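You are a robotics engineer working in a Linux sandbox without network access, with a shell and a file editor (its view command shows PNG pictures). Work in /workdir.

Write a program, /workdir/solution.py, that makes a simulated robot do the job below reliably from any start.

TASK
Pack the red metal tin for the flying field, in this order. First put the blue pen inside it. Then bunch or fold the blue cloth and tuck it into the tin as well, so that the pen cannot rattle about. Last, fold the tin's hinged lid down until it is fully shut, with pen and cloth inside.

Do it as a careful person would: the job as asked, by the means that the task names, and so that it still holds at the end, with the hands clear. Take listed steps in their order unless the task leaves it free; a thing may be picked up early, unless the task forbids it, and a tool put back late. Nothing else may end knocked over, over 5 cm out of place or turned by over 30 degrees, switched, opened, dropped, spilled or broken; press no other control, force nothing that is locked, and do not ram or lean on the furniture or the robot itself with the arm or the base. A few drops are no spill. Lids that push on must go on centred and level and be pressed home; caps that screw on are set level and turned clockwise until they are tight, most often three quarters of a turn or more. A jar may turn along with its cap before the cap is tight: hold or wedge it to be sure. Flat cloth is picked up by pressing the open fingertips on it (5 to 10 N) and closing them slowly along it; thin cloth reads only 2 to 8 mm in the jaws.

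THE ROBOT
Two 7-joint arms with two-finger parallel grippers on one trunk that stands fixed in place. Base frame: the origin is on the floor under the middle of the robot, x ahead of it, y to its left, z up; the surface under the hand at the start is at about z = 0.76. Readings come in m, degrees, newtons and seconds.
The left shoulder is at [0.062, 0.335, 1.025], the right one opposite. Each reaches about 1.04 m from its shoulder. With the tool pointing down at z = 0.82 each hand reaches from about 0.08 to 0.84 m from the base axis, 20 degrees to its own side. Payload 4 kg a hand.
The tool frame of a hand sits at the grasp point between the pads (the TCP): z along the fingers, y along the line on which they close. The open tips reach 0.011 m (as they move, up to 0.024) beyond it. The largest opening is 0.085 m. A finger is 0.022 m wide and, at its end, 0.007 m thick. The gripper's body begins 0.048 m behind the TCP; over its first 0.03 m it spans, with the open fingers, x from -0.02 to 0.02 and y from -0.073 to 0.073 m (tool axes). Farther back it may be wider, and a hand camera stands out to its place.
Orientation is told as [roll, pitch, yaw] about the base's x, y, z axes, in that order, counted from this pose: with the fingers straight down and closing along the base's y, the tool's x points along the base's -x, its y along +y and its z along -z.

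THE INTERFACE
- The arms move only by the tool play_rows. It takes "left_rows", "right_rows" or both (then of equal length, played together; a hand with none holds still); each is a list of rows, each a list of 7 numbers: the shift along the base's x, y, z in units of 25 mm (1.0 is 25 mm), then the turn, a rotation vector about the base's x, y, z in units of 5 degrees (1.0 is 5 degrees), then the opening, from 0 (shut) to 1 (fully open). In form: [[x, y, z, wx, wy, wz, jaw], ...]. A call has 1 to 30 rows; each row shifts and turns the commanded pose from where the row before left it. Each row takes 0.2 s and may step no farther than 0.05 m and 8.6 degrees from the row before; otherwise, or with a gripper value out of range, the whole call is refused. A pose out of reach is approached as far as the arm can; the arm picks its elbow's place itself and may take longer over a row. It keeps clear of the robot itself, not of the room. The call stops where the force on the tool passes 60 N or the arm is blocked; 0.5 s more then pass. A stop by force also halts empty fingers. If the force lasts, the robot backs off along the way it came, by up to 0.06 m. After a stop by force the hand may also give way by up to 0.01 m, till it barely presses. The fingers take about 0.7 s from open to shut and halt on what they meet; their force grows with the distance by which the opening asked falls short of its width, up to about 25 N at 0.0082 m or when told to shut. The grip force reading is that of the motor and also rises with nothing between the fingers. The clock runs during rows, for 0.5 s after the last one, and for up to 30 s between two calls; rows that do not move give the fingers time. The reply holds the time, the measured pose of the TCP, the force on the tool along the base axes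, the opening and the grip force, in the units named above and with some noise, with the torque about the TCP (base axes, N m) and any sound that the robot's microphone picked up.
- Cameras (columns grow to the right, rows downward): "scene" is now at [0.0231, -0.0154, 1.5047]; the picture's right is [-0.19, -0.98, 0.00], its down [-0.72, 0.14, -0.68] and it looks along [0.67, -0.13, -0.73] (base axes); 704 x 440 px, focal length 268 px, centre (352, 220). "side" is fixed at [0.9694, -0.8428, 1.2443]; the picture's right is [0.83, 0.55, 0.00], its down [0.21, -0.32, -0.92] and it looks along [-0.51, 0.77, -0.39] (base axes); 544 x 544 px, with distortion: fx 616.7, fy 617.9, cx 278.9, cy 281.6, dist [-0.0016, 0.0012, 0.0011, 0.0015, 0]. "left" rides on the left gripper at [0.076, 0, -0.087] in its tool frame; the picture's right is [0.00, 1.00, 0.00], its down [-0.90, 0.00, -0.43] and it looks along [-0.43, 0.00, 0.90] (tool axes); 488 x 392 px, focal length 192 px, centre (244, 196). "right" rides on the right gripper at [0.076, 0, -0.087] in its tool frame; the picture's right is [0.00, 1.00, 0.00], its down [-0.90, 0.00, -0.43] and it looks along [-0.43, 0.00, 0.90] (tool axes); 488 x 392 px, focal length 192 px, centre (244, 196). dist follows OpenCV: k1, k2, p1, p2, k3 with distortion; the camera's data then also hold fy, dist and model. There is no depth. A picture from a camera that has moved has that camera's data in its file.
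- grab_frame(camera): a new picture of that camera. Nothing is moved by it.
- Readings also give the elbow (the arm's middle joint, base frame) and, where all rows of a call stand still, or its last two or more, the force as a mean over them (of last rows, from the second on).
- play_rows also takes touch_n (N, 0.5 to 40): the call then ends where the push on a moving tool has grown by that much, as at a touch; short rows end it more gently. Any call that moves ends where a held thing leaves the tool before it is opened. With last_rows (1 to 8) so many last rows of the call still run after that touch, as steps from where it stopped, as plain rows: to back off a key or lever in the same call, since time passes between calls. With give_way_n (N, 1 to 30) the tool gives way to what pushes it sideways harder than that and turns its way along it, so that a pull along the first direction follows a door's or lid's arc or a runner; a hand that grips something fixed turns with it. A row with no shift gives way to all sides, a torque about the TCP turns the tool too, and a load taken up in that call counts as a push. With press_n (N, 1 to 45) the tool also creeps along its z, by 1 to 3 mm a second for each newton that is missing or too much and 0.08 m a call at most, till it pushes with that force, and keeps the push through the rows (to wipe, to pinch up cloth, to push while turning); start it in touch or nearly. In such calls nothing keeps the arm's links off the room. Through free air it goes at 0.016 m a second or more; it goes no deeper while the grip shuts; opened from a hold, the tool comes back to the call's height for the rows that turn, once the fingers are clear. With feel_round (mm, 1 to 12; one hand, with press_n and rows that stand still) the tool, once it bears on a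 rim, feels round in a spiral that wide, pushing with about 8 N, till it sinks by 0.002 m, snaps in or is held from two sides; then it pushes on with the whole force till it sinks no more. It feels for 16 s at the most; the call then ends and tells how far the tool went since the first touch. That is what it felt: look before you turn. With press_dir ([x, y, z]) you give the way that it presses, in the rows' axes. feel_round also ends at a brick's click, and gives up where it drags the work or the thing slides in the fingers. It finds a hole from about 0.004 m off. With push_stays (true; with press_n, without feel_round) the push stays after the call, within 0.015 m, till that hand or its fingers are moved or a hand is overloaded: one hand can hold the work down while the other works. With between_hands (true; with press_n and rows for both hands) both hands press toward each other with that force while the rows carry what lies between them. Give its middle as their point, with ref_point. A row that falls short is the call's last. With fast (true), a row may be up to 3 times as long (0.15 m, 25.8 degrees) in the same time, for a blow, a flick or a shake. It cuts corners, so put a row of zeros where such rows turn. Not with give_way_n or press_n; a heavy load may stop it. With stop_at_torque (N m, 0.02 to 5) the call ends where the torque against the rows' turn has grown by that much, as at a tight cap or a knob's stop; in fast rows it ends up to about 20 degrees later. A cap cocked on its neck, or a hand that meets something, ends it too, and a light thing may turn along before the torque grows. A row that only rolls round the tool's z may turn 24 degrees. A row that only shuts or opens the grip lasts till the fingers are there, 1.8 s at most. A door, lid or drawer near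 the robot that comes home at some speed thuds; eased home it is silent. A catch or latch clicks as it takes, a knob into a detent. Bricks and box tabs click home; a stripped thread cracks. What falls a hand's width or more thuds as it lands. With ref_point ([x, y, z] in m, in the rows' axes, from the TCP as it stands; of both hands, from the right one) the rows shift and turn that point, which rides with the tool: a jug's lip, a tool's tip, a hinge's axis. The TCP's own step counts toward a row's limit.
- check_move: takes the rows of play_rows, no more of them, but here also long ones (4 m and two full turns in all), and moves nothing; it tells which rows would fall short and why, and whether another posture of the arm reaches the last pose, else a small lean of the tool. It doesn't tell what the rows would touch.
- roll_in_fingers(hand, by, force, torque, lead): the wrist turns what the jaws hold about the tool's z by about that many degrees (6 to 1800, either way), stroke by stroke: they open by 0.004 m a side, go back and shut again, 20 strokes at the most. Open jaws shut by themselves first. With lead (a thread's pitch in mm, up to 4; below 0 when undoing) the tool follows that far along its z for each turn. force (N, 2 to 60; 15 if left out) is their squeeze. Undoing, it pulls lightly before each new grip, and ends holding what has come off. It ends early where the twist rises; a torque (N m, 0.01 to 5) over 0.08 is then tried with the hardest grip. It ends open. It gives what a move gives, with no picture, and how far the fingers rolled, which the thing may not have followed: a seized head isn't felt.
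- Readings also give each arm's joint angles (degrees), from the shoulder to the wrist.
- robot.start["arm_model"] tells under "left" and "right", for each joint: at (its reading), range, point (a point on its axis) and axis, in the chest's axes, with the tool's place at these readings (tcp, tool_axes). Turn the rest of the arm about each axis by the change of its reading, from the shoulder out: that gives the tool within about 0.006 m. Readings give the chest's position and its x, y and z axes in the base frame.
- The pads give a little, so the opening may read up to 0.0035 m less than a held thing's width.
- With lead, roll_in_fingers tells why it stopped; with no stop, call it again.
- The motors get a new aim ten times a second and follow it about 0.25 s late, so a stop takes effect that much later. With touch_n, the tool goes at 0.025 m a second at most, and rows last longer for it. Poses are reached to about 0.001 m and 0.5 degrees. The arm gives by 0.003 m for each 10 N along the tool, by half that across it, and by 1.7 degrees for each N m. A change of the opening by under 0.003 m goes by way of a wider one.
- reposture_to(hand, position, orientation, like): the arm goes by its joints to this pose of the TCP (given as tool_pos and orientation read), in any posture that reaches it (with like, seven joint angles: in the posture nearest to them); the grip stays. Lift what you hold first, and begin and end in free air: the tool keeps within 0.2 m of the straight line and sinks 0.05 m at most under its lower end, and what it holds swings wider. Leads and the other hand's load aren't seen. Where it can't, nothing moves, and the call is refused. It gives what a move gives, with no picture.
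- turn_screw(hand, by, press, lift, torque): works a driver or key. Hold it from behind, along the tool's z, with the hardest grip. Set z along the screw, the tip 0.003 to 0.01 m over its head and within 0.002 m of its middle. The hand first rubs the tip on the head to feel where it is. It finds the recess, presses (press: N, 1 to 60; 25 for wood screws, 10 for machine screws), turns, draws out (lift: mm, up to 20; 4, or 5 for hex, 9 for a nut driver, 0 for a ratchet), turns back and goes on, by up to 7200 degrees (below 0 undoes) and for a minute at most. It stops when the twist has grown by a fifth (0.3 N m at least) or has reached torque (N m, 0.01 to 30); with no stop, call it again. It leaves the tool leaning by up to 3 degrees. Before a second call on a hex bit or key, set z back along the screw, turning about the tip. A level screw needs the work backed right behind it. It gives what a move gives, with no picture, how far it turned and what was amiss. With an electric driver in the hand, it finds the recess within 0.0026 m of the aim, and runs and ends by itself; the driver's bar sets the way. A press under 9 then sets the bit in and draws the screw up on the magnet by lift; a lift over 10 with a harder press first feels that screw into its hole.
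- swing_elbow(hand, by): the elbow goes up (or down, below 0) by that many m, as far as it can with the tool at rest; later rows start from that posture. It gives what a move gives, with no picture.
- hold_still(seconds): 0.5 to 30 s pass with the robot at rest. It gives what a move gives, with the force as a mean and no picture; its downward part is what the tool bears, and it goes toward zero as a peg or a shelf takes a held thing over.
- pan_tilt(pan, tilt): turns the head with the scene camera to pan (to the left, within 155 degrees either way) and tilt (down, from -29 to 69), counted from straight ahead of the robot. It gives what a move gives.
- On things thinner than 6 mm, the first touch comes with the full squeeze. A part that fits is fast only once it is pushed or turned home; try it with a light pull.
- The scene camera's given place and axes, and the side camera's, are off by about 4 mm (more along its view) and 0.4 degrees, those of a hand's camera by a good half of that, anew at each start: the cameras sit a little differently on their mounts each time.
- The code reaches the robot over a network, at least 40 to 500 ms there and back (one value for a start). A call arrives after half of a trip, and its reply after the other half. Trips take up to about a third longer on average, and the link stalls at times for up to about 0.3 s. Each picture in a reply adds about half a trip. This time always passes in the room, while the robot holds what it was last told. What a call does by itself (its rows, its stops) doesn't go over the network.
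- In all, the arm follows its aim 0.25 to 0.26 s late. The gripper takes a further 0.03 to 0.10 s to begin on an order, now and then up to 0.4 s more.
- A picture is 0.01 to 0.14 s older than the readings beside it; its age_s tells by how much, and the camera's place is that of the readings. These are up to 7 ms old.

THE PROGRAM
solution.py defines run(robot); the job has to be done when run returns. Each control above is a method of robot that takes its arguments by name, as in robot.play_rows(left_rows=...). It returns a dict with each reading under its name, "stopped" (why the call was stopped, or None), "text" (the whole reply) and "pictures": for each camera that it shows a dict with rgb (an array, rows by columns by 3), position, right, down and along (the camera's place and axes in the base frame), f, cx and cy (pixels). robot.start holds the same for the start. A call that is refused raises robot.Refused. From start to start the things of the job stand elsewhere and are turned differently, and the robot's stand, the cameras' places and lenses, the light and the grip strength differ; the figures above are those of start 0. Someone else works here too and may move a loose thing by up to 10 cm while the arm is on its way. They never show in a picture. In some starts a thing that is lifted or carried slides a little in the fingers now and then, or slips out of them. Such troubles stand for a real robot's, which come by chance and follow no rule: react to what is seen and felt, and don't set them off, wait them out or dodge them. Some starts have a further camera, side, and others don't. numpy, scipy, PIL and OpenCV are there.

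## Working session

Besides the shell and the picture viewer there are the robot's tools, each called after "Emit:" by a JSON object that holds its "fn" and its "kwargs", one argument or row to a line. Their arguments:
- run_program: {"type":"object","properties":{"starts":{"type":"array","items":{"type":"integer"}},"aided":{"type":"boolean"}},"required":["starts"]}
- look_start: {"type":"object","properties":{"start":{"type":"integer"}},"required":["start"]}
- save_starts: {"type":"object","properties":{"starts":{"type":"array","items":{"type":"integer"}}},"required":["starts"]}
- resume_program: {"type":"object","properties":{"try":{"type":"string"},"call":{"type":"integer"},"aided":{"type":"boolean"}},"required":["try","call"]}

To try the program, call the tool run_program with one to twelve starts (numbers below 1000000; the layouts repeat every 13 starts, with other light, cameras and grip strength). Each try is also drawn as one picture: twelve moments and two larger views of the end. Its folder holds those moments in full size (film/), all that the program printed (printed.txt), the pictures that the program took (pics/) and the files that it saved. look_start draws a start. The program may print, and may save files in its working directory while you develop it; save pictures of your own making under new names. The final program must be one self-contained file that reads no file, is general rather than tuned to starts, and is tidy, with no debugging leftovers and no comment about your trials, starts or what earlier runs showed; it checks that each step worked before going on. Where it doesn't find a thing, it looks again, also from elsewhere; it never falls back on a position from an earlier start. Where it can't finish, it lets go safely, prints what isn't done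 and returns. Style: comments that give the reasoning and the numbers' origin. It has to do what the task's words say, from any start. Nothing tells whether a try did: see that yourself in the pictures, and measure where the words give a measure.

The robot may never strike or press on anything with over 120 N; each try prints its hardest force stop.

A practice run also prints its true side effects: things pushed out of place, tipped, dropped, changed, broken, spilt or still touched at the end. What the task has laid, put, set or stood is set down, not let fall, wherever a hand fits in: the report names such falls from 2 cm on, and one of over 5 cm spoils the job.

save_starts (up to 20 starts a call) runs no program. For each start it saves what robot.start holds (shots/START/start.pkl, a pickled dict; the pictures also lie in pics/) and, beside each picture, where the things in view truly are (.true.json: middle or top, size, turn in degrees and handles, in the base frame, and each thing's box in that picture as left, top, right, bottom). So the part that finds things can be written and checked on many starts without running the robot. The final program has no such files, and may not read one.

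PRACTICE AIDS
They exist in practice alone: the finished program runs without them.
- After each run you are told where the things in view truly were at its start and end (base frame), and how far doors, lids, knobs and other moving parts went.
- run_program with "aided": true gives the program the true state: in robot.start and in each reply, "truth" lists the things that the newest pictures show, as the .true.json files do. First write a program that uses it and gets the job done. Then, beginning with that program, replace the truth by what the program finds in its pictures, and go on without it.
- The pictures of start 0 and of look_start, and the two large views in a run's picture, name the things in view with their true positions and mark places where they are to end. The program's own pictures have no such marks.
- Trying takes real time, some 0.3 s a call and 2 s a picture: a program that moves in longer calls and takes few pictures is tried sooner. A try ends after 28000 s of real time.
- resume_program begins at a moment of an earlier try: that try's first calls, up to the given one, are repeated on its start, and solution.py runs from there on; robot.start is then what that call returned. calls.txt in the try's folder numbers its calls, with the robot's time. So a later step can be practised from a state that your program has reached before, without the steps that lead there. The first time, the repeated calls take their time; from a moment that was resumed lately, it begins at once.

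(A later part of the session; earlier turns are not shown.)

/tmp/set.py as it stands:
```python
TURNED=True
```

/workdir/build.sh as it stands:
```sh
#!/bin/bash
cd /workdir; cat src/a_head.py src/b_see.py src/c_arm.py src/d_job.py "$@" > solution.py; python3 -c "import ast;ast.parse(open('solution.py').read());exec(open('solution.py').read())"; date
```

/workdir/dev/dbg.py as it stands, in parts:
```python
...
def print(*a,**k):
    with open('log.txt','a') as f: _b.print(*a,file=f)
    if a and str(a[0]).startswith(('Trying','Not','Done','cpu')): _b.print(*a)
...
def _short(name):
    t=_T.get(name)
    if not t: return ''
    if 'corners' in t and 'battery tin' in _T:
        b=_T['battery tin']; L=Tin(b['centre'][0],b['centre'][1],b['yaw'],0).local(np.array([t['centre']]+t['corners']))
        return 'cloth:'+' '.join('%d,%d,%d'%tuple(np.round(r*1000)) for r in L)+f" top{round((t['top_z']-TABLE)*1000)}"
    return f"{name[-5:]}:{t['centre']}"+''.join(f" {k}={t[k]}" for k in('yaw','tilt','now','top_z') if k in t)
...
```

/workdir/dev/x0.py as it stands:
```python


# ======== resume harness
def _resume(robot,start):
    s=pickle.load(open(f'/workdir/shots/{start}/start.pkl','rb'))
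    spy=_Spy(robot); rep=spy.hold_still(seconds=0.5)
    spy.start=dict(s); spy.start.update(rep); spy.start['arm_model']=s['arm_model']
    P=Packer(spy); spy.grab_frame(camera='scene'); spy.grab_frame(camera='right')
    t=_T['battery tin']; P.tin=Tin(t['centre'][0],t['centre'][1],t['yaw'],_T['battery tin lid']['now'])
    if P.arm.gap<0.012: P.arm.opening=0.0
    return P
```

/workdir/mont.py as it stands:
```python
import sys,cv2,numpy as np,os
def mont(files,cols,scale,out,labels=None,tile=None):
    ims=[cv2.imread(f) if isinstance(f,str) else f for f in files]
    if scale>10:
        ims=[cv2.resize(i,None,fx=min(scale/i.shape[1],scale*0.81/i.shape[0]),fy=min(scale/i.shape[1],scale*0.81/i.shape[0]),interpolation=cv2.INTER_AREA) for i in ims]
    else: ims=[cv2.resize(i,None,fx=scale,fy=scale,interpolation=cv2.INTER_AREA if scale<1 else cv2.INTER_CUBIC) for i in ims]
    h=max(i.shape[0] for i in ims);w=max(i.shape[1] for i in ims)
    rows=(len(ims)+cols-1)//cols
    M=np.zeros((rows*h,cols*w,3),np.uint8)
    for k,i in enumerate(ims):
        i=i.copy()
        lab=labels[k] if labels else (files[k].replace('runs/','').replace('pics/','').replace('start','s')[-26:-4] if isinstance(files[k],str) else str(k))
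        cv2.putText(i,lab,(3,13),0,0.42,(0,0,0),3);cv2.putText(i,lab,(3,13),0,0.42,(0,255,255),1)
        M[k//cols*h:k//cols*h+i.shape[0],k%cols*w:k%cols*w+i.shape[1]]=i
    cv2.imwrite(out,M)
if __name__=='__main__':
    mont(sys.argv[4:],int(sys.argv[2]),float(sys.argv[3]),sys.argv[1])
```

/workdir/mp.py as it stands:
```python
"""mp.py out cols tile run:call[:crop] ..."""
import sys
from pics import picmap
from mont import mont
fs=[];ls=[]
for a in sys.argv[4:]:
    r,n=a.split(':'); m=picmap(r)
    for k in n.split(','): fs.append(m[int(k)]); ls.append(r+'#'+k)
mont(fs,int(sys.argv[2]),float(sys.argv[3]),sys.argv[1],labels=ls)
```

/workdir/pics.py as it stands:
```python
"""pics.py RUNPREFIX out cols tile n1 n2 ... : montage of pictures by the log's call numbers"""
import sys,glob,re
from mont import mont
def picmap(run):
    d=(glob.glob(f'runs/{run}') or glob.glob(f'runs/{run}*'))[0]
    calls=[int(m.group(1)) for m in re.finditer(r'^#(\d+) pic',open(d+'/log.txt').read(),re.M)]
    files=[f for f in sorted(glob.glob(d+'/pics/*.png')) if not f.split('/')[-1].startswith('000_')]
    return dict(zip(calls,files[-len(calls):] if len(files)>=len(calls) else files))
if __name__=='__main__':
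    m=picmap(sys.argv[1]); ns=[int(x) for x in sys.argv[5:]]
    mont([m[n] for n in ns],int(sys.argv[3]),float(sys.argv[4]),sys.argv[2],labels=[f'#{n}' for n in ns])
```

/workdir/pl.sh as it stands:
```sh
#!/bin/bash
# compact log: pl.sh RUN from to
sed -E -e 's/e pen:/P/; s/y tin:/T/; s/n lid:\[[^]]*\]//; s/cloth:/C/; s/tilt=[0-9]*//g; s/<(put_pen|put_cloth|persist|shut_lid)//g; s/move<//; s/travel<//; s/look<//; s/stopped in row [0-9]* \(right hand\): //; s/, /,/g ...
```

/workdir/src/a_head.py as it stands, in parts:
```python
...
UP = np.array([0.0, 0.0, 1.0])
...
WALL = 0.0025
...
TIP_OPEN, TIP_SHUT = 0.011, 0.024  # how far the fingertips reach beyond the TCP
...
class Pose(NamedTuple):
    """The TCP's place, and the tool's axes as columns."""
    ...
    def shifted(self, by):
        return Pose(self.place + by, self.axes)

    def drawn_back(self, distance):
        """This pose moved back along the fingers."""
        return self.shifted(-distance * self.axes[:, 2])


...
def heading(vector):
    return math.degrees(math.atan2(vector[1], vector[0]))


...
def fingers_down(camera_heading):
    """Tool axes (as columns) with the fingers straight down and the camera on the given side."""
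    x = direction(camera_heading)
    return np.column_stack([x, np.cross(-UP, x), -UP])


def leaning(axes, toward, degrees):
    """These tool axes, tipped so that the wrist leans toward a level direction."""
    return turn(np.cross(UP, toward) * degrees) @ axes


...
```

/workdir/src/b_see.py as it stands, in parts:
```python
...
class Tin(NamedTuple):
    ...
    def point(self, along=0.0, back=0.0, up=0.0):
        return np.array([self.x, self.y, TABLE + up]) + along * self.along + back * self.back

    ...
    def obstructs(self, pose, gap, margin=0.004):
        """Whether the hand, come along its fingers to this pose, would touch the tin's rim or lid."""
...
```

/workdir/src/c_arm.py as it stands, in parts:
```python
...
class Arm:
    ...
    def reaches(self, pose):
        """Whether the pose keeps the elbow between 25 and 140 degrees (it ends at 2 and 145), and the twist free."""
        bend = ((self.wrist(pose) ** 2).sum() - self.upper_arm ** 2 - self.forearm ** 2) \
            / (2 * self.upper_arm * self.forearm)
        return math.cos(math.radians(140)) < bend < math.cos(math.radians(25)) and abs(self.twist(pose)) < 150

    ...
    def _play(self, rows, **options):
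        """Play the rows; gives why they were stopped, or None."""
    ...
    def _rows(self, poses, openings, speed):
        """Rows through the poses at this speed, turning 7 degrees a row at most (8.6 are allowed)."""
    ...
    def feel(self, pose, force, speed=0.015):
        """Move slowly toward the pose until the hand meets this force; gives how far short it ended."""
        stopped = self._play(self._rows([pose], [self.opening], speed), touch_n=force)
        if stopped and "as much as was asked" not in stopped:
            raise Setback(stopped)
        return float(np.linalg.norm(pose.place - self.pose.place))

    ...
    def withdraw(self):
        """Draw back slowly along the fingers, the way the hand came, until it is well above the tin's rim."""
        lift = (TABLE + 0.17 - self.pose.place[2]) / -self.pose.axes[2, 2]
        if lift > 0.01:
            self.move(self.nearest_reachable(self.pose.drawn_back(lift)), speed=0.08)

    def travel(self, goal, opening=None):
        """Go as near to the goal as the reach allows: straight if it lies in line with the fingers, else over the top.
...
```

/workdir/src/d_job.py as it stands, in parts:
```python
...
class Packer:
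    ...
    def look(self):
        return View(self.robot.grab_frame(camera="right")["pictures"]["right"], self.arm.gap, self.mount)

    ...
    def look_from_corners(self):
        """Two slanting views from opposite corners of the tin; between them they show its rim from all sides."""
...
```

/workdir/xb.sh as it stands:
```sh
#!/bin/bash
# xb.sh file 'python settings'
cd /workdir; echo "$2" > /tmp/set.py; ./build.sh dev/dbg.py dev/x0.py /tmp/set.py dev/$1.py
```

Emit:
{"fn": "run_program", "kwargs": {
  "starts": [5,8,4],
  "aided": true
}}

```text
start 5: the program ran to its end; ended at 61 s after 18 calls; force stops 0; side effects: none; picture: runs/018_start5/film.png
truly, at the start (base frame, m): blue pen middle [0.809, -0.301, 0.765], turned -163.0 degrees; battery tin middle [0.426, -0.068, 0.793], turned 104.0 degrees; lint-free cloth middle [0.402, -0.377, 0.761]; battery tin lid middle [0.366, -0.083, 0.878], turned to 102.0 degrees (shut 0.0, open 102.0); third propeller nut middle [0.578, -0.505, 0.869], turned -90.0 degrees; third motor middle [0.578, -0.505, 0.834], turned to 0.0 degrees (shut 0.0, open 360.0); bench scale tare button middle [0.566, 0.166, 0.779], slid to -0.0 (shut 0.0, open 0.002); usb supply plug middle [0.63, -0.19, 0.783], turned -90.0 degrees; servo tester mains plug middle [0.685, 0.06, 0.785], turned -90.0 degrees
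truly, at the end (base frame, m): blue pen middle [0.809, -0.301, 0.765], turned -163.0 degrees; battery tin middle [0.426, -0.068, 0.793], turned 104.0 degrees; lint-free cloth middle [0.436, -0.062, 0.779]; battery tin lid middle [0.366, -0.083, 0.878], turned to 102.0 degrees (shut 0.0, open 102.0); usb supply plug middle [0.63, -0.19, 0.783], turned -90.0 degrees; cell checker middle [0.675, -0.075, 0.77], turned -78.0 degrees; bench scale tare button middle [0.566, 0.166, 0.779], slid to -0.0 (shut 0.0, open 0.002); servo tester mains plug middle [0.685, 0.06, 0.785], turned -90.0 degrees; servo tester mains cord middle [0.644, 0.099, 0.77]; fireproof charging mat middle [0.775, -0.055, 0.762], turned -90.0 degrees; bench scale middle [0.645, 0.215, 0.769], turned -90.0 degrees; servo tester knob middle [0.78, 0.072, 0.786], turned to 90.0 degrees (shut 0.0, open 180.0); servo tester middle [0.78, 0.072, 0.771], turned -90.0 degrees; servo tester switch middle [0.775, 0.115, 0.791], turned to -22.0 degrees (shut -22.0, open 22.0)
truly, parts that move: battery tin lid turns from 0 (shut) to 102 (open) degrees: 102 at the start, 102 to 102 on the way, 102 at the end; third motor turns from 0 (shut) to 360 (open) degrees: 0 at the start, 0 to 0 on the way, 0 at the end; bench scale tare button slides from 0 (shut) to 2 (open) mm: -0 at the start, -0 to -0 on the way, -0 at the end; servo tester knob turns from 0 (shut) to 180 (open) degrees: 90 at the start, 90 to 90 on the way, 90 at the end; servo tester switch turns from -22 (shut) to 22 (open) degrees: -22 at the start, -22 to -22 on the way, -22 at the end; top drawer unit drawer slides from 0 (shut) to 455 (open) mm: 0 at the start, 0 to 0 on the way, 0 at the end; notebook cover turns from 0 (shut) to 180 (open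) degrees: -0 at the start, -0 to -0 on the way, -0 at the end
above cloth:2,-18,98 -14,-87,128 29,44,130 1,54,98 -34,-70,92 top146
deep cloth:3,-9,19 2,-50,79 76,5,4 33,42,26 -60,-21,15 top79
open cloth:3,-10,18 -1,-47,77 79,9,4 31,43,20 -62,-24,16 top77
out cloth:3,-11,19 -48,-43,18 79,9,4 33,42,19 -62,-23,16 top78

start 8: the program ran to its end; ended at 55 s after 18 calls; force stops 0; side effects: none; picture: runs/018_start8/film.png
truly, at the start (base frame, m): blue pen middle [0.808, -0.351, 0.765], turned -163.0 degrees; battery tin middle [0.394, -0.187, 0.793], turned 82.0 degrees; lint-free cloth middle [0.402, -0.427, 0.761]; battery tin lid middle [0.333, -0.179, 0.878], turned to 102.0 degrees (shut 0.0, open 102.0); third propeller nut middle [0.578, -0.555, 0.869], turned -90.0 degrees; third motor middle [0.578, -0.555, 0.834], turned to 0.0 degrees (shut 0.0, open 360.0); radio module middle [0.669, -0.705, 0.844], turned -40.0 degrees; drone power socket middle [0.715, -0.612, 0.828], turned -6.0 degrees; yellow battery power plug middle [0.717, -0.591, 0.825], turned -6.0 degrees; gyro board middle [0.742, -0.667, 0.837], turned -40.0 degrees; drone return lead middle [0.722, -0.648, 0.806]; bench scale tare button middle [0.566, 0.116, 0.779], slid to -0.0 (shut 0.0, open 0.002); black battery lead middle [0.734, -0.531, 0.803]; fourth propeller nut middle [0.605, -0.872, 0.869], turned -90.0 degrees; red battery lead middle [0.74, -0.53, 0.809]; red drone lead middle [0.728, -0.649, 0.806]
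truly, at the end (base frame, m): blue pen middle [0.808, -0.351, 0.765], turned -163.0 degrees; battery tin middle [0.394, -0.187, 0.793], turned 82.0 degrees; lint-free cloth middle [0.395, -0.188, 0.778]; battery tin lid middle [0.333, -0.179, 0.878], turned to 102.0 degrees (shut 0.0, open 102.0); usb supply plug middle [0.63, -0.24, 0.783], turned -90.0 degrees; cell checker middle [0.675, -0.125, 0.77], turned -78.0 degrees; servo tester mains plug middle [0.685, 0.01, 0.785], turned -90.0 degrees; servo tester mains cord middle [0.644, 0.049, 0.77]; bench scale tare button middle [0.566, 0.116, 0.779], slid to -0.0 (shut 0.0, open 0.002); third propeller nut middle [0.578, -0.555, 0.869], turned -90.0 degrees; third motor middle [0.578, -0.555, 0.834], turned to 0.0 degrees (shut 0.0, open 360.0); fireproof charging mat middle [0.775, -0.105, 0.762], turned -90.0 degrees
truly, parts that move: battery tin lid turns from 0 (shut) to 102 (open) degrees: 102 at the start, 102 to 102 on the way, 102 at the end; third motor turns from 0 (shut) to 360 (open) degrees: 0 at the start, 0 to 0 on the way, 0 at the end; bench scale tare button slides from 0 (shut) to 2 (open) mm: -0 at the start, -0 to -0 on the way, -0 at the end; top drawer unit drawer slides from 0 (shut) to 455 (open) mm: 0 at the start, 0 to 0 on the way, 0 at the end; notebook cover turns from 0 (shut) to 180 (open) degrees: -0 at the start, -0 to -0 on the way, -0 at the end
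above cloth:-4,-13,99 15,-86,114 38,45,67 -39,49,65 -38,-64,103 top135
deep cloth:-3,-1,17 41,-41,33 59,25,4 -47,41,43 -54,-40,7 top56
open cloth:-1,-1,17 48,-42,30 62,25,4 -46,42,46 -57,-40,12 top59
out cloth:-1,-1,18 47,-42,30 62,25,4 -46,42,46 -57,-40,12 top60

start 4: the program ran to its end; ended at 59 s after 18 calls; force stops 0; side effects: none; picture: runs/018_start4/film.png
truly, at the start (base frame, m): blue pen middle [0.809, -0.301, 0.765], turned -163.0 degrees; battery tin middle [0.391, -0.152, 0.793], turned -161.0 degrees; lint-free cloth middle [0.402, -0.377, 0.761]; battery tin lid middle [0.411, -0.21, 0.878], turned to 102.0 degrees (shut 0.0, open 102.0); servo tester mains plug middle [0.685, 0.06, 0.785], turned -90.0 degrees; bench scale tare button middle [0.566, 0.166, 0.779], slid to -0.0 (shut 0.0, open 0.002); servo tester mains cord middle [0.644, 0.099, 0.77]; cell checker middle [0.675, -0.075, 0.77], turned -78.0 degrees; usb supply plug middle [0.63, -0.19, 0.783], turned -90.0 degrees; third propeller nut middle [0.578, -0.505, 0.869], turned -90.0 degrees; bench scale middle [0.645, 0.215, 0.769], turned -90.0 degrees; servo tester knob middle [0.78, 0.072, 0.786], turned to 90.0 degrees (shut 0.0, open 180.0); servo tester switch middle [0.775, 0.115, 0.791], turned to -22.0 degrees (shut -22.0, open 22.0); servo tester middle [0.78, 0.072, 0.771], turned -90.0 degrees; fireproof charging mat middle [0.775, -0.055, 0.762], turned -90.0 degrees; third motor middle [0.578, -0.505, 0.834], turned to 0.0 degrees (shut 0.0, open 360.0)
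truly, at the end (base frame, m): blue pen middle [0.809, -0.301, 0.765], turned -163.0 degrees; battery tin middle [0.391, -0.152, 0.793], turned -161.0 degrees; lint-free cloth middle [0.394, -0.144, 0.776]; battery tin lid middle [0.411, -0.21, 0.878], turned to 102.0 degrees (shut 0.0, open 102.0); usb supply plug middle [0.63, -0.19, 0.783], turned -90.0 degrees; cell checker middle [0.675, -0.075, 0.77], turned -78.0 degrees; servo tester mains plug middle [0.685, 0.06, 0.785], turned -90.0 degrees; servo tester mains cord middle [0.644, 0.099, 0.77]; bench scale tare button middle [0.566, 0.166, 0.779], slid to -0.0 (shut 0.0, open 0.002); third propeller nut middle [0.578, -0.505, 0.869], turned -90.0 degrees; third motor middle [0.578, -0.505, 0.834], turned to 0.0 degrees (shut 0.0, open 360.0)
truly, parts that move: battery tin lid turns from 0 (shut) to 102 (open) degrees: 102 at the start, 102 to 102 on the way, 102 at the end; bench scale tare button slides from 0 (shut) to 2 (open) mm: -0 at the start, -0 to -0 on the way, -0 at the end; servo tester knob turns from 0 (shut) to 180 (open) degrees: 90 at the start, 90 to 90 on the way, 90 at the end; servo tester switch turns from -22 (shut) to 22 (open) degrees: -22 at the start, -22 to -22 on the way, -22 at the end; third motor turns from 0 (shut) to 360 (open) degrees: 0 at the start, 0 to 0 on the way, 0 at the end; top drawer unit drawer slides from 0 (shut) to 455 (open) mm: 0 at the start, 0 to 0 on the way, 0 at the end; notebook cover turns from 0 (shut) to 180 (open) degrees: -0 at the start, -0 to -0 on the way, -0 at the end
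above cloth:-2,-17,99 -28,49,68 -39,-66,97 12,-89,108 30,43,59 top135
deep cloth:-3,-6,15 -44,43,4 -48,-35,18 22,-41,3 52,33,3 top52
open cloth:-4,-6,16 -66,30,5 -58,-34,19 27,-41,4 60,31,3 top54
out cloth:-5,-7,16 -66,29,5 -60,-33,13 28,-41,4 60,31,3 top57
```

```bash
cd /workdir; python3 mp.py /tmp/a.png 4 400 017_start8:12,15,17,19 017_start5:12,15,17,19 2>&1 | tail -1; ./pl.sh 017_start8 | cut -c1-130 | head -12
```

```text
#1 t7.7 unfold l [0.3299,0.5998,1.1602] [0,0,-135] F [-0.3,-0.8,0.5] g 0.0854 0 
#2 t15.5 unfold r [0.4198,-0.4199,1.0599] [0,0,166] F [0.6,-0.2,-0.6] g 0.0851 0 
#3 t20.0 gather_cloth r [0.4141,-0.4259,0.7927] [0,0,90] F [0.1,-0.5,-0.6] g 0.0851 0 
#4 t22.4 feel<gather_cloth r [0.4148,-0.4259,0.7722] [0,0,90] F [-0.6,-0.4,0.5] g 0.0851 0 TOUCH 
#5 t30.7 gather<gather_cloth r [0.416,-0.4263,0.7855] [0,0,90] F [0.7,-2.0,8.1] g 0.0028 41 
#6 t32.5 gather_cloth r [0.4138,-0.426,0.8329] [0,0,90] F [-0.2,0.2,-0.4] g 0.0028 41 
#7 t33.5 set_opening r [0.4136,-0.4259,0.8325] [0,0,90] F [-0.7,0.2,-0.2] g 0.0028 40 
#8 t35.8 withdraw<travel r [0.4142,-0.4257,0.9281] [0,0,90] F [0.0,-0.4,-0.4] g 0.0028 41 
#9 t42.4 travel r [0.4232,-0.2006,1.0729] [-11,-1,-105] F [0.2,0.0,0.5] g 0.0028 41 
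#10 t44.1 travel r [0.4217,-0.1919,0.9856] [-12,0,-98] F [0.0,0.4,-0.4] g 0.0028 41 
#11 t45.9 move r [0.4069,-0.1892,0.9075] [-12,0,-98] F [-0.4,0.0,-0.2] g 0.0028 40 
#12 pic P[0.808,-0.351,0.765] yaw=-163.0 T[0.394,-0.187,0.793] yaw=82.0 now=102.0 C1,-12,109 -59,-37,101 66,-45,88 57,37,91 -71,1,
```

View /tmp/a.png

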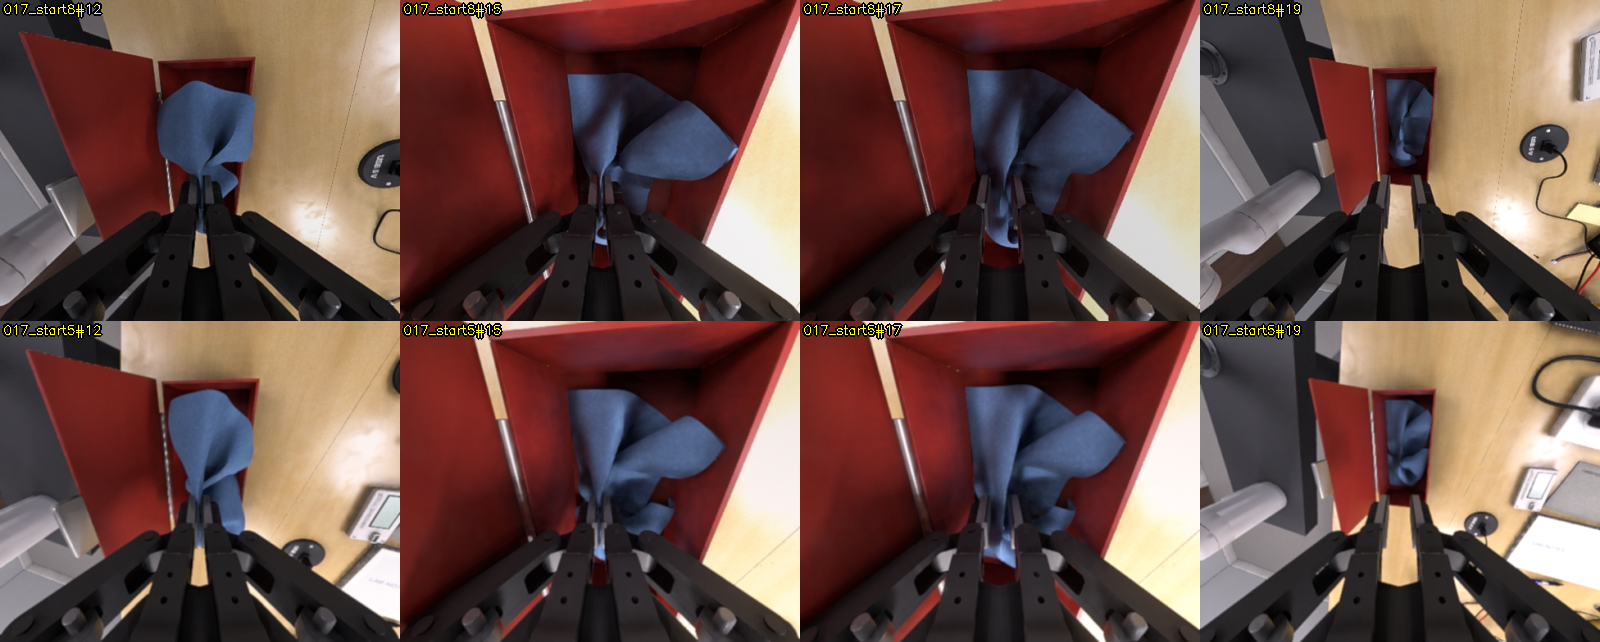

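```bash
cd /workdir && ./xb.sh x2 'TURNED=False;OFF=0.0;FRONT=0.0;SWEEP=0.055'
```

```text
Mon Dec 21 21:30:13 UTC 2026
```

Emit:
{"fn": "run_program", "kwargs": {
  "starts": [5,8,7],
  "aided": true
}}

```text
start 5: the program ran to its end; ended at 77 s after 21 calls; force stops 0; side effects: none; picture: runs/019_start5/film.png
truly, at the start (base frame, m): blue pen middle [0.809, -0.301, 0.765], turned -163.0 degrees; battery tin middle [0.426, -0.068, 0.793], turned 104.0 degrees; lint-free cloth middle [0.402, -0.377, 0.761]; battery tin lid middle [0.366, -0.083, 0.878], turned to 102.0 degrees (shut 0.0, open 102.0); third propeller nut middle [0.578, -0.505, 0.869], turned -90.0 degrees; third motor middle [0.578, -0.505, 0.834], turned to 0.0 degrees (shut 0.0, open 360.0); bench scale tare button middle [0.566, 0.166, 0.779], slid to -0.0 (shut 0.0, open 0.002); usb supply plug middle [0.63, -0.19, 0.783], turned -90.0 degrees; servo tester mains plug middle [0.685, 0.06, 0.785], turned -90.0 degrees
truly, at the end (base frame, m): blue pen middle [0.809, -0.301, 0.765], turned -163.0 degrees; battery tin middle [0.426, -0.068, 0.793], turned 104.0 degrees; lint-free cloth middle [0.425, -0.069, 0.776]; battery tin lid middle [0.366, -0.083, 0.878], turned to 102.0 degrees (shut 0.0, open 102.0); usb supply plug middle [0.63, -0.19, 0.783], turned -90.0 degrees; cell checker middle [0.675, -0.075, 0.77], turned -78.0 degrees; servo tester mains plug middle [0.685, 0.06, 0.785], turned -90.0 degrees; bench scale tare button middle [0.566, 0.166, 0.779], slid to -0.0 (shut 0.0, open 0.002); servo tester mains cord middle [0.644, 0.099, 0.77]; fireproof charging mat middle [0.775, -0.055, 0.762], turned -90.0 degrees; bench scale middle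 [0.645, 0.215, 0.769], turned -90.0 degrees; servo tester knob middle [0.78, 0.072, 0.786], turned to 90.0 degrees (shut 0.0, open 180.0); servo tester middle [0.78, 0.072, 0.771], turned -90.0 degrees; servo tester switch middle [0.775, 0.115, 0.791], turned to -22.0 degrees (shut -22.0, open 22.0); notebook cover middle [0.821, -0.187, 0.773], turned to -0.0 degrees (shut 0.0, open 180.0); white notebook middle [0.821, -0.187, 0.766], turned 4.0 degrees
truly, parts that move: battery tin lid turns from 0 (shut) to 102 (open) degrees: 102 at the start, 102 to 102 on the way, 102 at the end; third motor turns from 0 (shut) to 360 (open) degrees: 0 at the start, 0 to 0 on the way, 0 at the end; bench scale tare button slides from 0 (shut) to 2 (open) mm: -0 at the start, -0 to -0 on the way, -0 at the end; servo tester knob turns from 0 (shut) to 180 (open) degrees: 90 at the start, 90 to 90 on the way, 90 at the end; servo tester switch turns from -22 (shut) to 22 (open) degrees: -22 at the start, -22 to -22 on the way, -22 at the end; notebook cover turns from 0 (shut) to 180 (open) degrees: -0 at the start, -0 to -0 on the way, -0 at the end; top drawer unit drawer slides from 0 (shut) to 455 (open) mm: 0 at the start, 0 to 0 on the way, 0 at the end
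above cloth:0,-11,108 -67,-39,92 70,-45,100 50,44,79 -66,15,74 top141
deep cloth:1,2,18 -78,-24,13 64,-40,32 80,42,3 -94,15,12 top64
swept cloth:0,2,17 -70,-32,10 66,-39,25 70,42,3 -90,26,5 top65
open cloth:0,1,17 -70,-31,8 68,-38,25 70,42,3 -91,26,5 top66
out cloth:-1,1,16 -70,-31,7 68,-38,25 70,42,3 -92,26,5 top66

start 8: the program ran to its end; ended at 69 s after 21 calls; force stops 0; side effects: none; picture: runs/019_start8/film.png
truly, at the start (base frame, m): blue pen middle [0.808, -0.351, 0.765], turned -163.0 degrees; battery tin middle [0.394, -0.187, 0.793], turned 82.0 degrees; lint-free cloth middle [0.402, -0.427, 0.761]; battery tin lid middle [0.333, -0.179, 0.878], turned to 102.0 degrees (shut 0.0, open 102.0); third propeller nut middle [0.578, -0.555, 0.869], turned -90.0 degrees; third motor middle [0.578, -0.555, 0.834], turned to 0.0 degrees (shut 0.0, open 360.0); radio module middle [0.669, -0.705, 0.844], turned -40.0 degrees; drone power socket middle [0.715, -0.612, 0.828], turned -6.0 degrees; yellow battery power plug middle [0.717, -0.591, 0.825], turned -6.0 degrees; gyro board middle [0.742, -0.667, 0.837], turned -40.0 degrees; drone return lead middle [0.722, -0.648, 0.806]; bench scale tare button middle [0.566, 0.116, 0.779], slid to -0.0 (shut 0.0, open 0.002); black battery lead middle [0.734, -0.531, 0.803]; fourth propeller nut middle [0.605, -0.872, 0.869], turned -90.0 degrees; red battery lead middle [0.74, -0.53, 0.809]; red drone lead middle [0.728, -0.649, 0.806]
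truly, at the end (base frame, m): blue pen middle [0.808, -0.351, 0.765], turned -163.0 degrees; battery tin middle [0.393, -0.187, 0.793], turned 83.0 degrees; lint-free cloth middle [0.389, -0.185, 0.775]; battery tin lid middle [0.332, -0.179, 0.878], turned to 102.0 degrees (shut 0.0, open 102.0); usb supply plug middle [0.63, -0.24, 0.783], turned -90.0 degrees; cell checker middle [0.675, -0.125, 0.77], turned -78.0 degrees; servo tester mains plug middle [0.685, 0.01, 0.785], turned -90.0 degrees; servo tester mains cord middle [0.644, 0.049, 0.77]; bench scale tare button middle [0.566, 0.116, 0.779], slid to -0.0 (shut 0.0, open 0.002); third propeller nut middle [0.578, -0.555, 0.869], turned -90.0 degrees; third motor middle [0.578, -0.555, 0.834], turned to 0.0 degrees (shut 0.0, open 360.0); fireproof charging mat middle [0.775, -0.105, 0.762], turned -90.0 degrees; yellow note pad middle [0.741, -0.396, 0.763], turned 73.0 degrees
truly, parts that move: battery tin lid turns from 0 (shut) to 102 (open) degrees: 102 at the start, 102 to 102 on the way, 102 at the end; third motor turns from 0 (shut) to 360 (open) degrees: 0 at the start, 0 to 0 on the way, 0 at the end; bench scale tare button slides from 0 (shut) to 2 (open) mm: -0 at the start, -0 to -0 on the way, -0 at the end; top drawer unit drawer slides from 0 (shut) to 455 (open) mm: 0 at the start, 0 to 0 on the way, 0 at the end; notebook cover turns from 0 (shut) to 180 (open) degrees: -0 at the start, -0 to -0 on the way, -0 at the end
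above cloth:4,-16,109 73,-47,106 68,33,80 -44,22,92 -59,-56,97 top141
deep cloth:5,7,16 76,-26,16 84,43,12 -93,10,10 -80,-21,18 top34
swept cloth:2,4,15 65,-29,12 73,41,12 -85,-8,9 -77,-25,25 top35
open cloth:1,4,15 59,-36,13 75,41,12 -86,-8,8 -78,-25,23 top36
out cloth:1,4,15 59,-36,13 75,41,12 -86,-8,7 -78,-24,23 top35

start 7: the program ran to its end; ended at 63 s after 20 calls; force stops 0; side effects: none; picture: runs/019_start7/film.png
truly, at the start (base frame, m): blue pen middle [0.809, -0.351, 0.765], turned -163.0 degrees; battery tin middle [0.503, -0.16, 0.793], turned 49.0 degrees; lint-free cloth middle [0.402, -0.427, 0.761]; battery tin lid middle [0.456, -0.119, 0.878], turned to 102.0 degrees (shut 0.0, open 102.0); bench scale tare button middle [0.566, 0.116, 0.779], slid to -0.0 (shut 0.0, open 0.002); servo tester mains plug middle [0.685, 0.01, 0.785], turned -90.0 degrees; servo tester mains cord middle [0.644, 0.049, 0.77]; bench scale middle [0.645, 0.165, 0.769], turned -90.0 degrees; third propeller nut middle [0.578, -0.555, 0.869], turned -90.0 degrees; cell checker middle [0.675, -0.125, 0.77], turned -78.0 degrees; servo tester knob middle [0.78, 0.022, 0.786], turned to 90.0 degrees (shut 0.0, open 180.0); third motor middle [0.578, -0.555, 0.834], turned to 0.0 degrees (shut 0.0, open 360.0); servo tester middle [0.78, 0.022, 0.771], turned -90.0 degrees; usb supply plug middle [0.63, -0.24, 0.783], turned -90.0 degrees; fireproof charging mat middle [0.775, -0.105, 0.762], turned -90.0 degrees; balance board lead middle [0.863, -0.017, 0.764]
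truly, at the end (base frame, m): blue pen middle [0.809, -0.351, 0.765], turned -163.0 degrees; battery tin middle [0.503, -0.16, 0.793], turned 49.0 degrees; lint-free cloth middle [0.498, -0.16, 0.774]; battery tin lid middle [0.456, -0.119, 0.878], turned to 102.0 degrees (shut 0.0, open 102.0); usb supply plug middle [0.63, -0.24, 0.783], turned -90.0 degrees; cell checker middle [0.675, -0.125, 0.77], turned -78.0 degrees; servo tester mains plug middle [0.685, 0.01, 0.785], turned -90.0 degrees; servo tester mains cord middle [0.644, 0.049, 0.77]; fireproof charging mat middle [0.775, -0.105, 0.762], turned -90.0 degrees; bench scale tare button middle [0.566, 0.116, 0.779], slid to -0.0 (shut 0.0, open 0.002); notebook cover middle [0.821, -0.237, 0.773], turned to -0.0 degrees (shut 0.0, open 180.0); white notebook middle [0.821, -0.237, 0.766], turned 4.0 degrees; yellow note pad middle [0.741, -0.396, 0.763], turned 73.0 degrees; servo tester knob middle [0.78, 0.022, 0.786], turned to 90.0 degrees (shut 0.0, open 180.0); servo tester middle [0.78, 0.022, 0.771], turned -90.0 degrees; third propeller nut middle [0.578, -0.555, 0.869], turned -90.0 degrees
truly, parts that move: battery tin lid turns from 0 (shut) to 102 (open) degrees: 102 at the start, 102 to 102 on the way, 102 at the end; bench scale tare button slides from 0 (shut) to 2 (open) mm: -0 at the start, -0 to -0 on the way, -0 at the end; servo tester knob turns from 0 (shut) to 180 (open) degrees: 90 at the start, 90 to 90 on the way, 90 at the end; third motor turns from 0 (shut) to 360 (open) degrees: 0 at the start, 0 to 0 on the way, 0 at the end; notebook cover turns from 0 (shut) to 180 (open) degrees: -0 at the start, -0 to -0 on the way, -0 at the end; top drawer unit drawer slides from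 0 (shut) to 455 (open) mm: 0 at the start, 0 to 0 on the way, 0 at the end
above cloth:0,-12,105 68,-47,100 75,-6,71 -68,36,90 -83,-1,98 top141
deep cloth:-2,6,15 61,-37,13 85,41,3 -89,43,3 -55,-42,30 top39
swept cloth:-1,4,14 58,-39,12 70,43,3 -85,35,3 -76,-24,11 top33
open cloth:-3,4,14 58,-38,13 70,43,3 -85,36,3 -77,-24,8 top33
out cloth:-3,4,14 59,-39,13 70,43,3 -86,36,3 -77,-24,6 top34
```

```bash
cd /workdir && cat > dev/x3.py <<'E'
def run(robot):
    P=_resume(robot,START); a=P.arm; tin=P.tin
    def pic(tag):
        P.look(); _b.print(tag,_short('lint-free cloth'),_short('blue pen'),_short('battery tin'))
    pic('before')
    s=SIDE
    def pose(back,lean):
        ax=leaning(fingers_down(heading(-tin.back)),-tin.back,lean)
        return Pose(tin.point(ALONG,back,WALL),ax).drawn_back(TIP_SHUT)
    p0,p1=pose(*P0),pose(*P1)
    _b.print(tin.obstructs(p0,0),tin.obstructs(p1,0),a.reaches(p0))
    a.travel(p0.drawn_back(0.1),0.0); pic('over')
    a.feel(p0.drawn_back(0.02),FORCE,speed=0.025); _b.print('short',a.feel(p0.drawn_back(-0.004),FORCE)); pic('down')
    d=a.pose.place[2]-p0.place[2]
    a._play(a._rows([p1.shifted(d*UP)],[0.0],0.02),press_n=FORCE); a.pose=a.measured; pic('dragged')
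    a.withdraw(); pic('out')
    views=P.look_from_corners()
E
./xb.sh x3 'START=8;SIDE=1;ALONG=0.0;P0=(0.028,15);P1=(-0.012,0);FORCE=3'
```

```text
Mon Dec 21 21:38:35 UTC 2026
```

Emit:
{"fn": "resume_program", "kwargs": {
  "try": "016_start8",
  "call": 54,
  "aided": true
}}

```text
start 8: the program ran to its end; ended at 148 s after 17 calls; force stops 0; side effects: none; picture: runs/020_start8/film.png
truly, at the start (base frame, m): blue pen middle [0.808, -0.351, 0.765], turned -163.0 degrees; battery tin middle [0.394, -0.187, 0.793], turned 82.0 degrees; lint-free cloth middle [0.402, -0.427, 0.761]; battery tin lid middle [0.333, -0.179, 0.878], turned to 102.0 degrees (shut 0.0, open 102.0); third propeller nut middle [0.578, -0.555, 0.869], turned -90.0 degrees; third motor middle [0.578, -0.555, 0.834], turned to 0.0 degrees (shut 0.0, open 360.0); radio module middle [0.669, -0.705, 0.844], turned -40.0 degrees; drone power socket middle [0.715, -0.612, 0.828], turned -6.0 degrees; yellow battery power plug middle [0.717, -0.591, 0.825], turned -6.0 degrees; gyro board middle [0.742, -0.667, 0.837], turned -40.0 degrees; drone return lead middle [0.722, -0.648, 0.806]; bench scale tare button middle [0.566, 0.116, 0.779], slid to -0.0 (shut 0.0, open 0.002); black battery lead middle [0.734, -0.531, 0.803]; fourth propeller nut middle [0.605, -0.872, 0.869], turned -90.0 degrees; red battery lead middle [0.74, -0.53, 0.809]; red drone lead middle [0.728, -0.649, 0.806]
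truly, at the end (base frame, m): blue pen middle [0.375, -0.182, 0.768], turned -96.0 degrees; battery tin middle [0.394, -0.187, 0.793], turned 82.0 degrees; lint-free cloth middle [0.387, -0.192, 0.78]; battery tin lid middle [0.332, -0.179, 0.878], turned to 102.0 degrees (shut 0.0, open 102.0); bench scale tare button middle [0.566, 0.116, 0.779], slid to -0.0 (shut 0.0, open 0.002); servo tester mains cord middle [0.644, 0.049, 0.77]; usb supply plug middle [0.63, -0.24, 0.783], turned -90.0 degrees; servo tester mains plug middle [0.685, 0.01, 0.785], turned -90.0 degrees; cell checker middle [0.675, -0.125, 0.77], turned -78.0 degrees; bench scale middle [0.645, 0.165, 0.769], turned -90.0 degrees
truly, parts that move: battery tin lid turns from 0 (shut) to 102 (open) degrees: 102 at the start, 102 to 102 on the way, 102 at the end; third motor turns from 0 (shut) to 360 (open) degrees: 0 at the start, 0 to 0 on the way, 0 at the end; bench scale tare button slides from 0 (shut) to 2 (open) mm: -0 at the start, -0 to -0 on the way, -0 at the end; notebook cover turns from 0 (shut) to 180 (open) degrees: -0 at the start, -0 to -0 on the way, -0 at the end; second motor turns from 0 (shut) to 360 (open) degrees: 0 at the start, 0 to 0 on the way, 0 at the end; top drawer unit drawer slides from 0 (shut) to 455 (open) mm: 0 at the start, 0 to 0 on the way, 0 at the end
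before cloth:-3,13,24 58,-31,6 83,44,3 -41,67,61 -74,-1,17 top68 e pen:[0.377, -0.182, 0.768] yaw=-97.0 tilt=0 y tin:[0.394, -0.187, 0.793] yaw=82.0 tilt=0
False False True
over cloth:-3,13,24 58,-31,6 83,44,3 -41,67,61 -74,-1,17 top68 e pen:[0.377, -0.182, 0.768] yaw=-97.0 tilt=0 y tin:[0.394, -0.187, 0.793] yaw=82.0 tilt=0
short 0.01944410106649378
down cloth:-3,17,22 57,-23,4 81,44,3 -42,67,62 -69,-4,10 top68 e pen:[0.377, -0.182, 0.768] yaw=-97.0 tilt=0 y tin:[0.394, -0.187, 0.793] yaw=82.0 tilt=0
dragged cloth:-6,5,20 57,-35,7 78,43,3 -80,28,53 -77,-3,9 top68 e pen:[0.375, -0.182, 0.768] yaw=-96.0 tilt=0 y tin:[0.394, -0.187, 0.793] yaw=82.0 tilt=0
out cloth:-6,6,20 57,-35,7 78,43,3 -80,30,51 -78,-3,8 top68 e pen:[0.375, -0.182, 0.768] yaw=-96.0 tilt=0 y tin:[0.394, -0.187, 0.793] yaw=82.0 tilt=0
```

```bash
cd /workdir && ./pl.sh 020 | cut -c1-150 | grep -v "pic"; grep -o "^#[0-9]* pic [a-z]*" runs/020*/log.txt | tr '\n' ' '; python3 mp.py /tmp/a.png 3 488 020:6,9,11,13,15,17
```

```text
#1 t128.0 _resume r [0.3669,-0.0639,1.0156] [0,-11,172] F [-1.1,-0.1,0.7] g 0.0179 0 
#3 _resume P[0.377,-0.182,0.768] yaw=-97.0 T[0.394,-0.187,0.793] yaw=82.0 now=102.0 C-3,13,24 58,-31,6 83,44,3 -41,67,61 -74,-1,17 top68
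#5 t131.3 travel r [0.3991,-0.1871,0.8844] [0,-15,172] F [-0.6,-0.4,-0.4] g 0.0001 33 
#7 t135.6 feel r [0.3774,-0.1837,0.8083] [0,-15,172] F [0.2,0.3,-0.2] g 0.0001 33 
#8 t137.2 feel r [0.376,-0.1832,0.8007] [0,-15,172] F [0.2,-0.3,2.1] g 0.0001 32 TOUCH 
#10 t139.7 r [0.4045,-0.1889,0.7975] [0,0,172] F [0.1,-0.6,0.1] g 0.0001 33 
#12 t142.5 withdraw r [0.4054,-0.1895,0.9293] [0,0,172] F [-0.5,0.5,0.0] g 0.0001 33 
#14 t145.2 look_down<take_views<watch_tin r [0.2707,-0.2917,0.9872] [0,11,172] F [0.7,0.7,-0.6] g 0.0001 33 
#15 look_down<take_views<watch_tin<look_from_corners P[0.375,-0.182,0.768] yaw=-96.0 T[0.394,-0.187,0.793] yaw=82.0 now=102.0 C-6,6,20 57,-35,7 78,43,
#16 t148.2 look_down<take_views<watch_tin r [0.3693,-0.0647,1.0161] [0,-11,172] F [-1.1,0.0,0.0] g 0.0001 33 
#17 look_down<take_views<watch_tin<look_from_corners P[0.375,-0.182,0.768] yaw=-96.0 T[0.394,-0.187,0.793] yaw=82.0 now=102.0 C-6,6,20 57,-35,7 78,43,
 => refit_tin Tin(0.3919,-0.1882,82.3,101.2) match 0.88 0.91
#2 pic scene #3 pic right #4 pic right #6 pic right #9 pic right #11 pic right #13 pic right #15 pic right #17 pic right 
```

View /tmp/a.png

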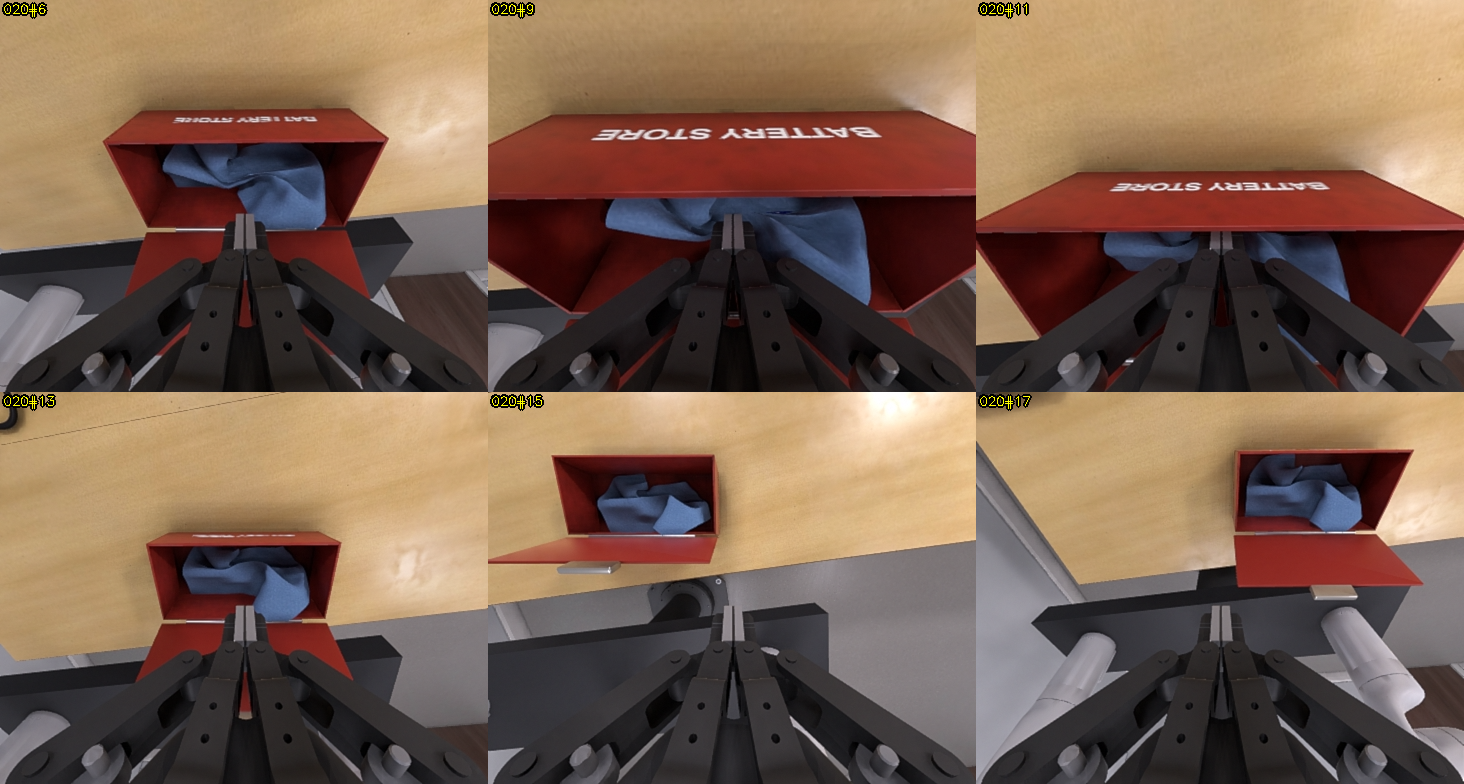

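```bash
cd /workdir && ./xb.sh x3 'START=8;SIDE=1;ALONG=-0.04;P0=(0.030,15);P1=(-0.012,0);FORCE=4'
```

```text
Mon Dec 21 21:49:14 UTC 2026
```

Emit:
{"fn": "resume_program", "kwargs": {
  "try": "016_start8",
  "call": 54,
  "aided": true
}}

```text
start 8: the program ran to its end; ended at 149 s after 17 calls; force stops 0; side effects: none; picture: runs/021_start8/film.png
truly, at the start (base frame, m): blue pen middle [0.808, -0.351, 0.765], turned -163.0 degrees; battery tin middle [0.394, -0.187, 0.793], turned 82.0 degrees; lint-free cloth middle [0.402, -0.427, 0.761]; battery tin lid middle [0.333, -0.179, 0.878], turned to 102.0 degrees (shut 0.0, open 102.0); third propeller nut middle [0.578, -0.555, 0.869], turned -90.0 degrees; third motor middle [0.578, -0.555, 0.834], turned to 0.0 degrees (shut 0.0, open 360.0); radio module middle [0.669, -0.705, 0.844], turned -40.0 degrees; drone power socket middle [0.715, -0.612, 0.828], turned -6.0 degrees; yellow battery power plug middle [0.717, -0.591, 0.825], turned -6.0 degrees; gyro board middle [0.742, -0.667, 0.837], turned -40.0 degrees; drone return lead middle [0.722, -0.648, 0.806]; bench scale tare button middle [0.566, 0.116, 0.779], slid to -0.0 (shut 0.0, open 0.002); black battery lead middle [0.734, -0.531, 0.803]; fourth propeller nut middle [0.605, -0.872, 0.869], turned -90.0 degrees; red battery lead middle [0.74, -0.53, 0.809]; red drone lead middle [0.728, -0.649, 0.806]
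truly, at the end (base frame, m): battery tin middle [0.393, -0.187, 0.793], turned 82.0 degrees; lint-free cloth middle [0.394, -0.195, 0.774]; battery tin lid middle [0.332, -0.179, 0.878], turned to 102.0 degrees (shut 0.0, open 102.0); bench scale tare button middle [0.566, 0.116, 0.779], slid to -0.0 (shut 0.0, open 0.002); servo tester mains cord middle [0.644, 0.049, 0.77]; usb supply plug middle [0.63, -0.24, 0.783], turned -90.0 degrees; servo tester mains plug middle [0.685, 0.01, 0.785], turned -90.0 degrees; cell checker middle [0.675, -0.125, 0.77], turned -78.0 degrees; bench scale middle [0.645, 0.165, 0.769], turned -90.0 degrees
truly, parts that move: battery tin lid turns from 0 (shut) to 102 (open) degrees: 102 at the start, 102 to 102 on the way, 102 at the end; third motor turns from 0 (shut) to 360 (open) degrees: 0 at the start, 0 to 0 on the way, 0 at the end; bench scale tare button slides from 0 (shut) to 2 (open) mm: -0 at the start, -0 to -0 on the way, -0 at the end; top drawer unit drawer slides from 0 (shut) to 455 (open) mm: 0 at the start, 0 to 0 on the way, 0 at the end; notebook cover turns from 0 (shut) to 180 (open) degrees: -0 at the start, -0 to -0 on the way, -0 at the end
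before cloth:-3,13,24 58,-31,6 83,44,3 -41,67,61 -74,-1,17 top68  y tin:[0.394, -0.187, 0.793] yaw=82.0 tilt=0
True False True
over cloth:-3,13,24 58,-31,6 83,44,3 -41,67,61 -74,-1,17 top68  y tin:[0.394, -0.187, 0.793] yaw=82.0 tilt=0
short 0.01812359172389507
down cloth:-5,15,21 57,-27,5 83,38,3 -54,53,65 -74,-2,13 top69 e pen:[0.377, -0.182, 0.768] yaw=-97.0 tilt=0 y tin:[0.394, -0.187, 0.793] yaw=82.0 tilt=0
dragged cloth:-9,-2,15 66,-33,6 81,40,3 -89,42,44 -92,-27,10 top45 e pen:[0.375, -0.182, 0.768] yaw=-95.0 tilt=1 y tin:[0.393, -0.187, 0.793] yaw=82.0 tilt=0
out cloth:-8,-2,14 66,-34,6 81,42,3 -90,42,41 -88,-33,6 top42 e pen:[0.375, -0.182, 0.768] yaw=-95.0 tilt=1 y tin:[0.393, -0.187, 0.793] yaw=82.0 tilt=0
```

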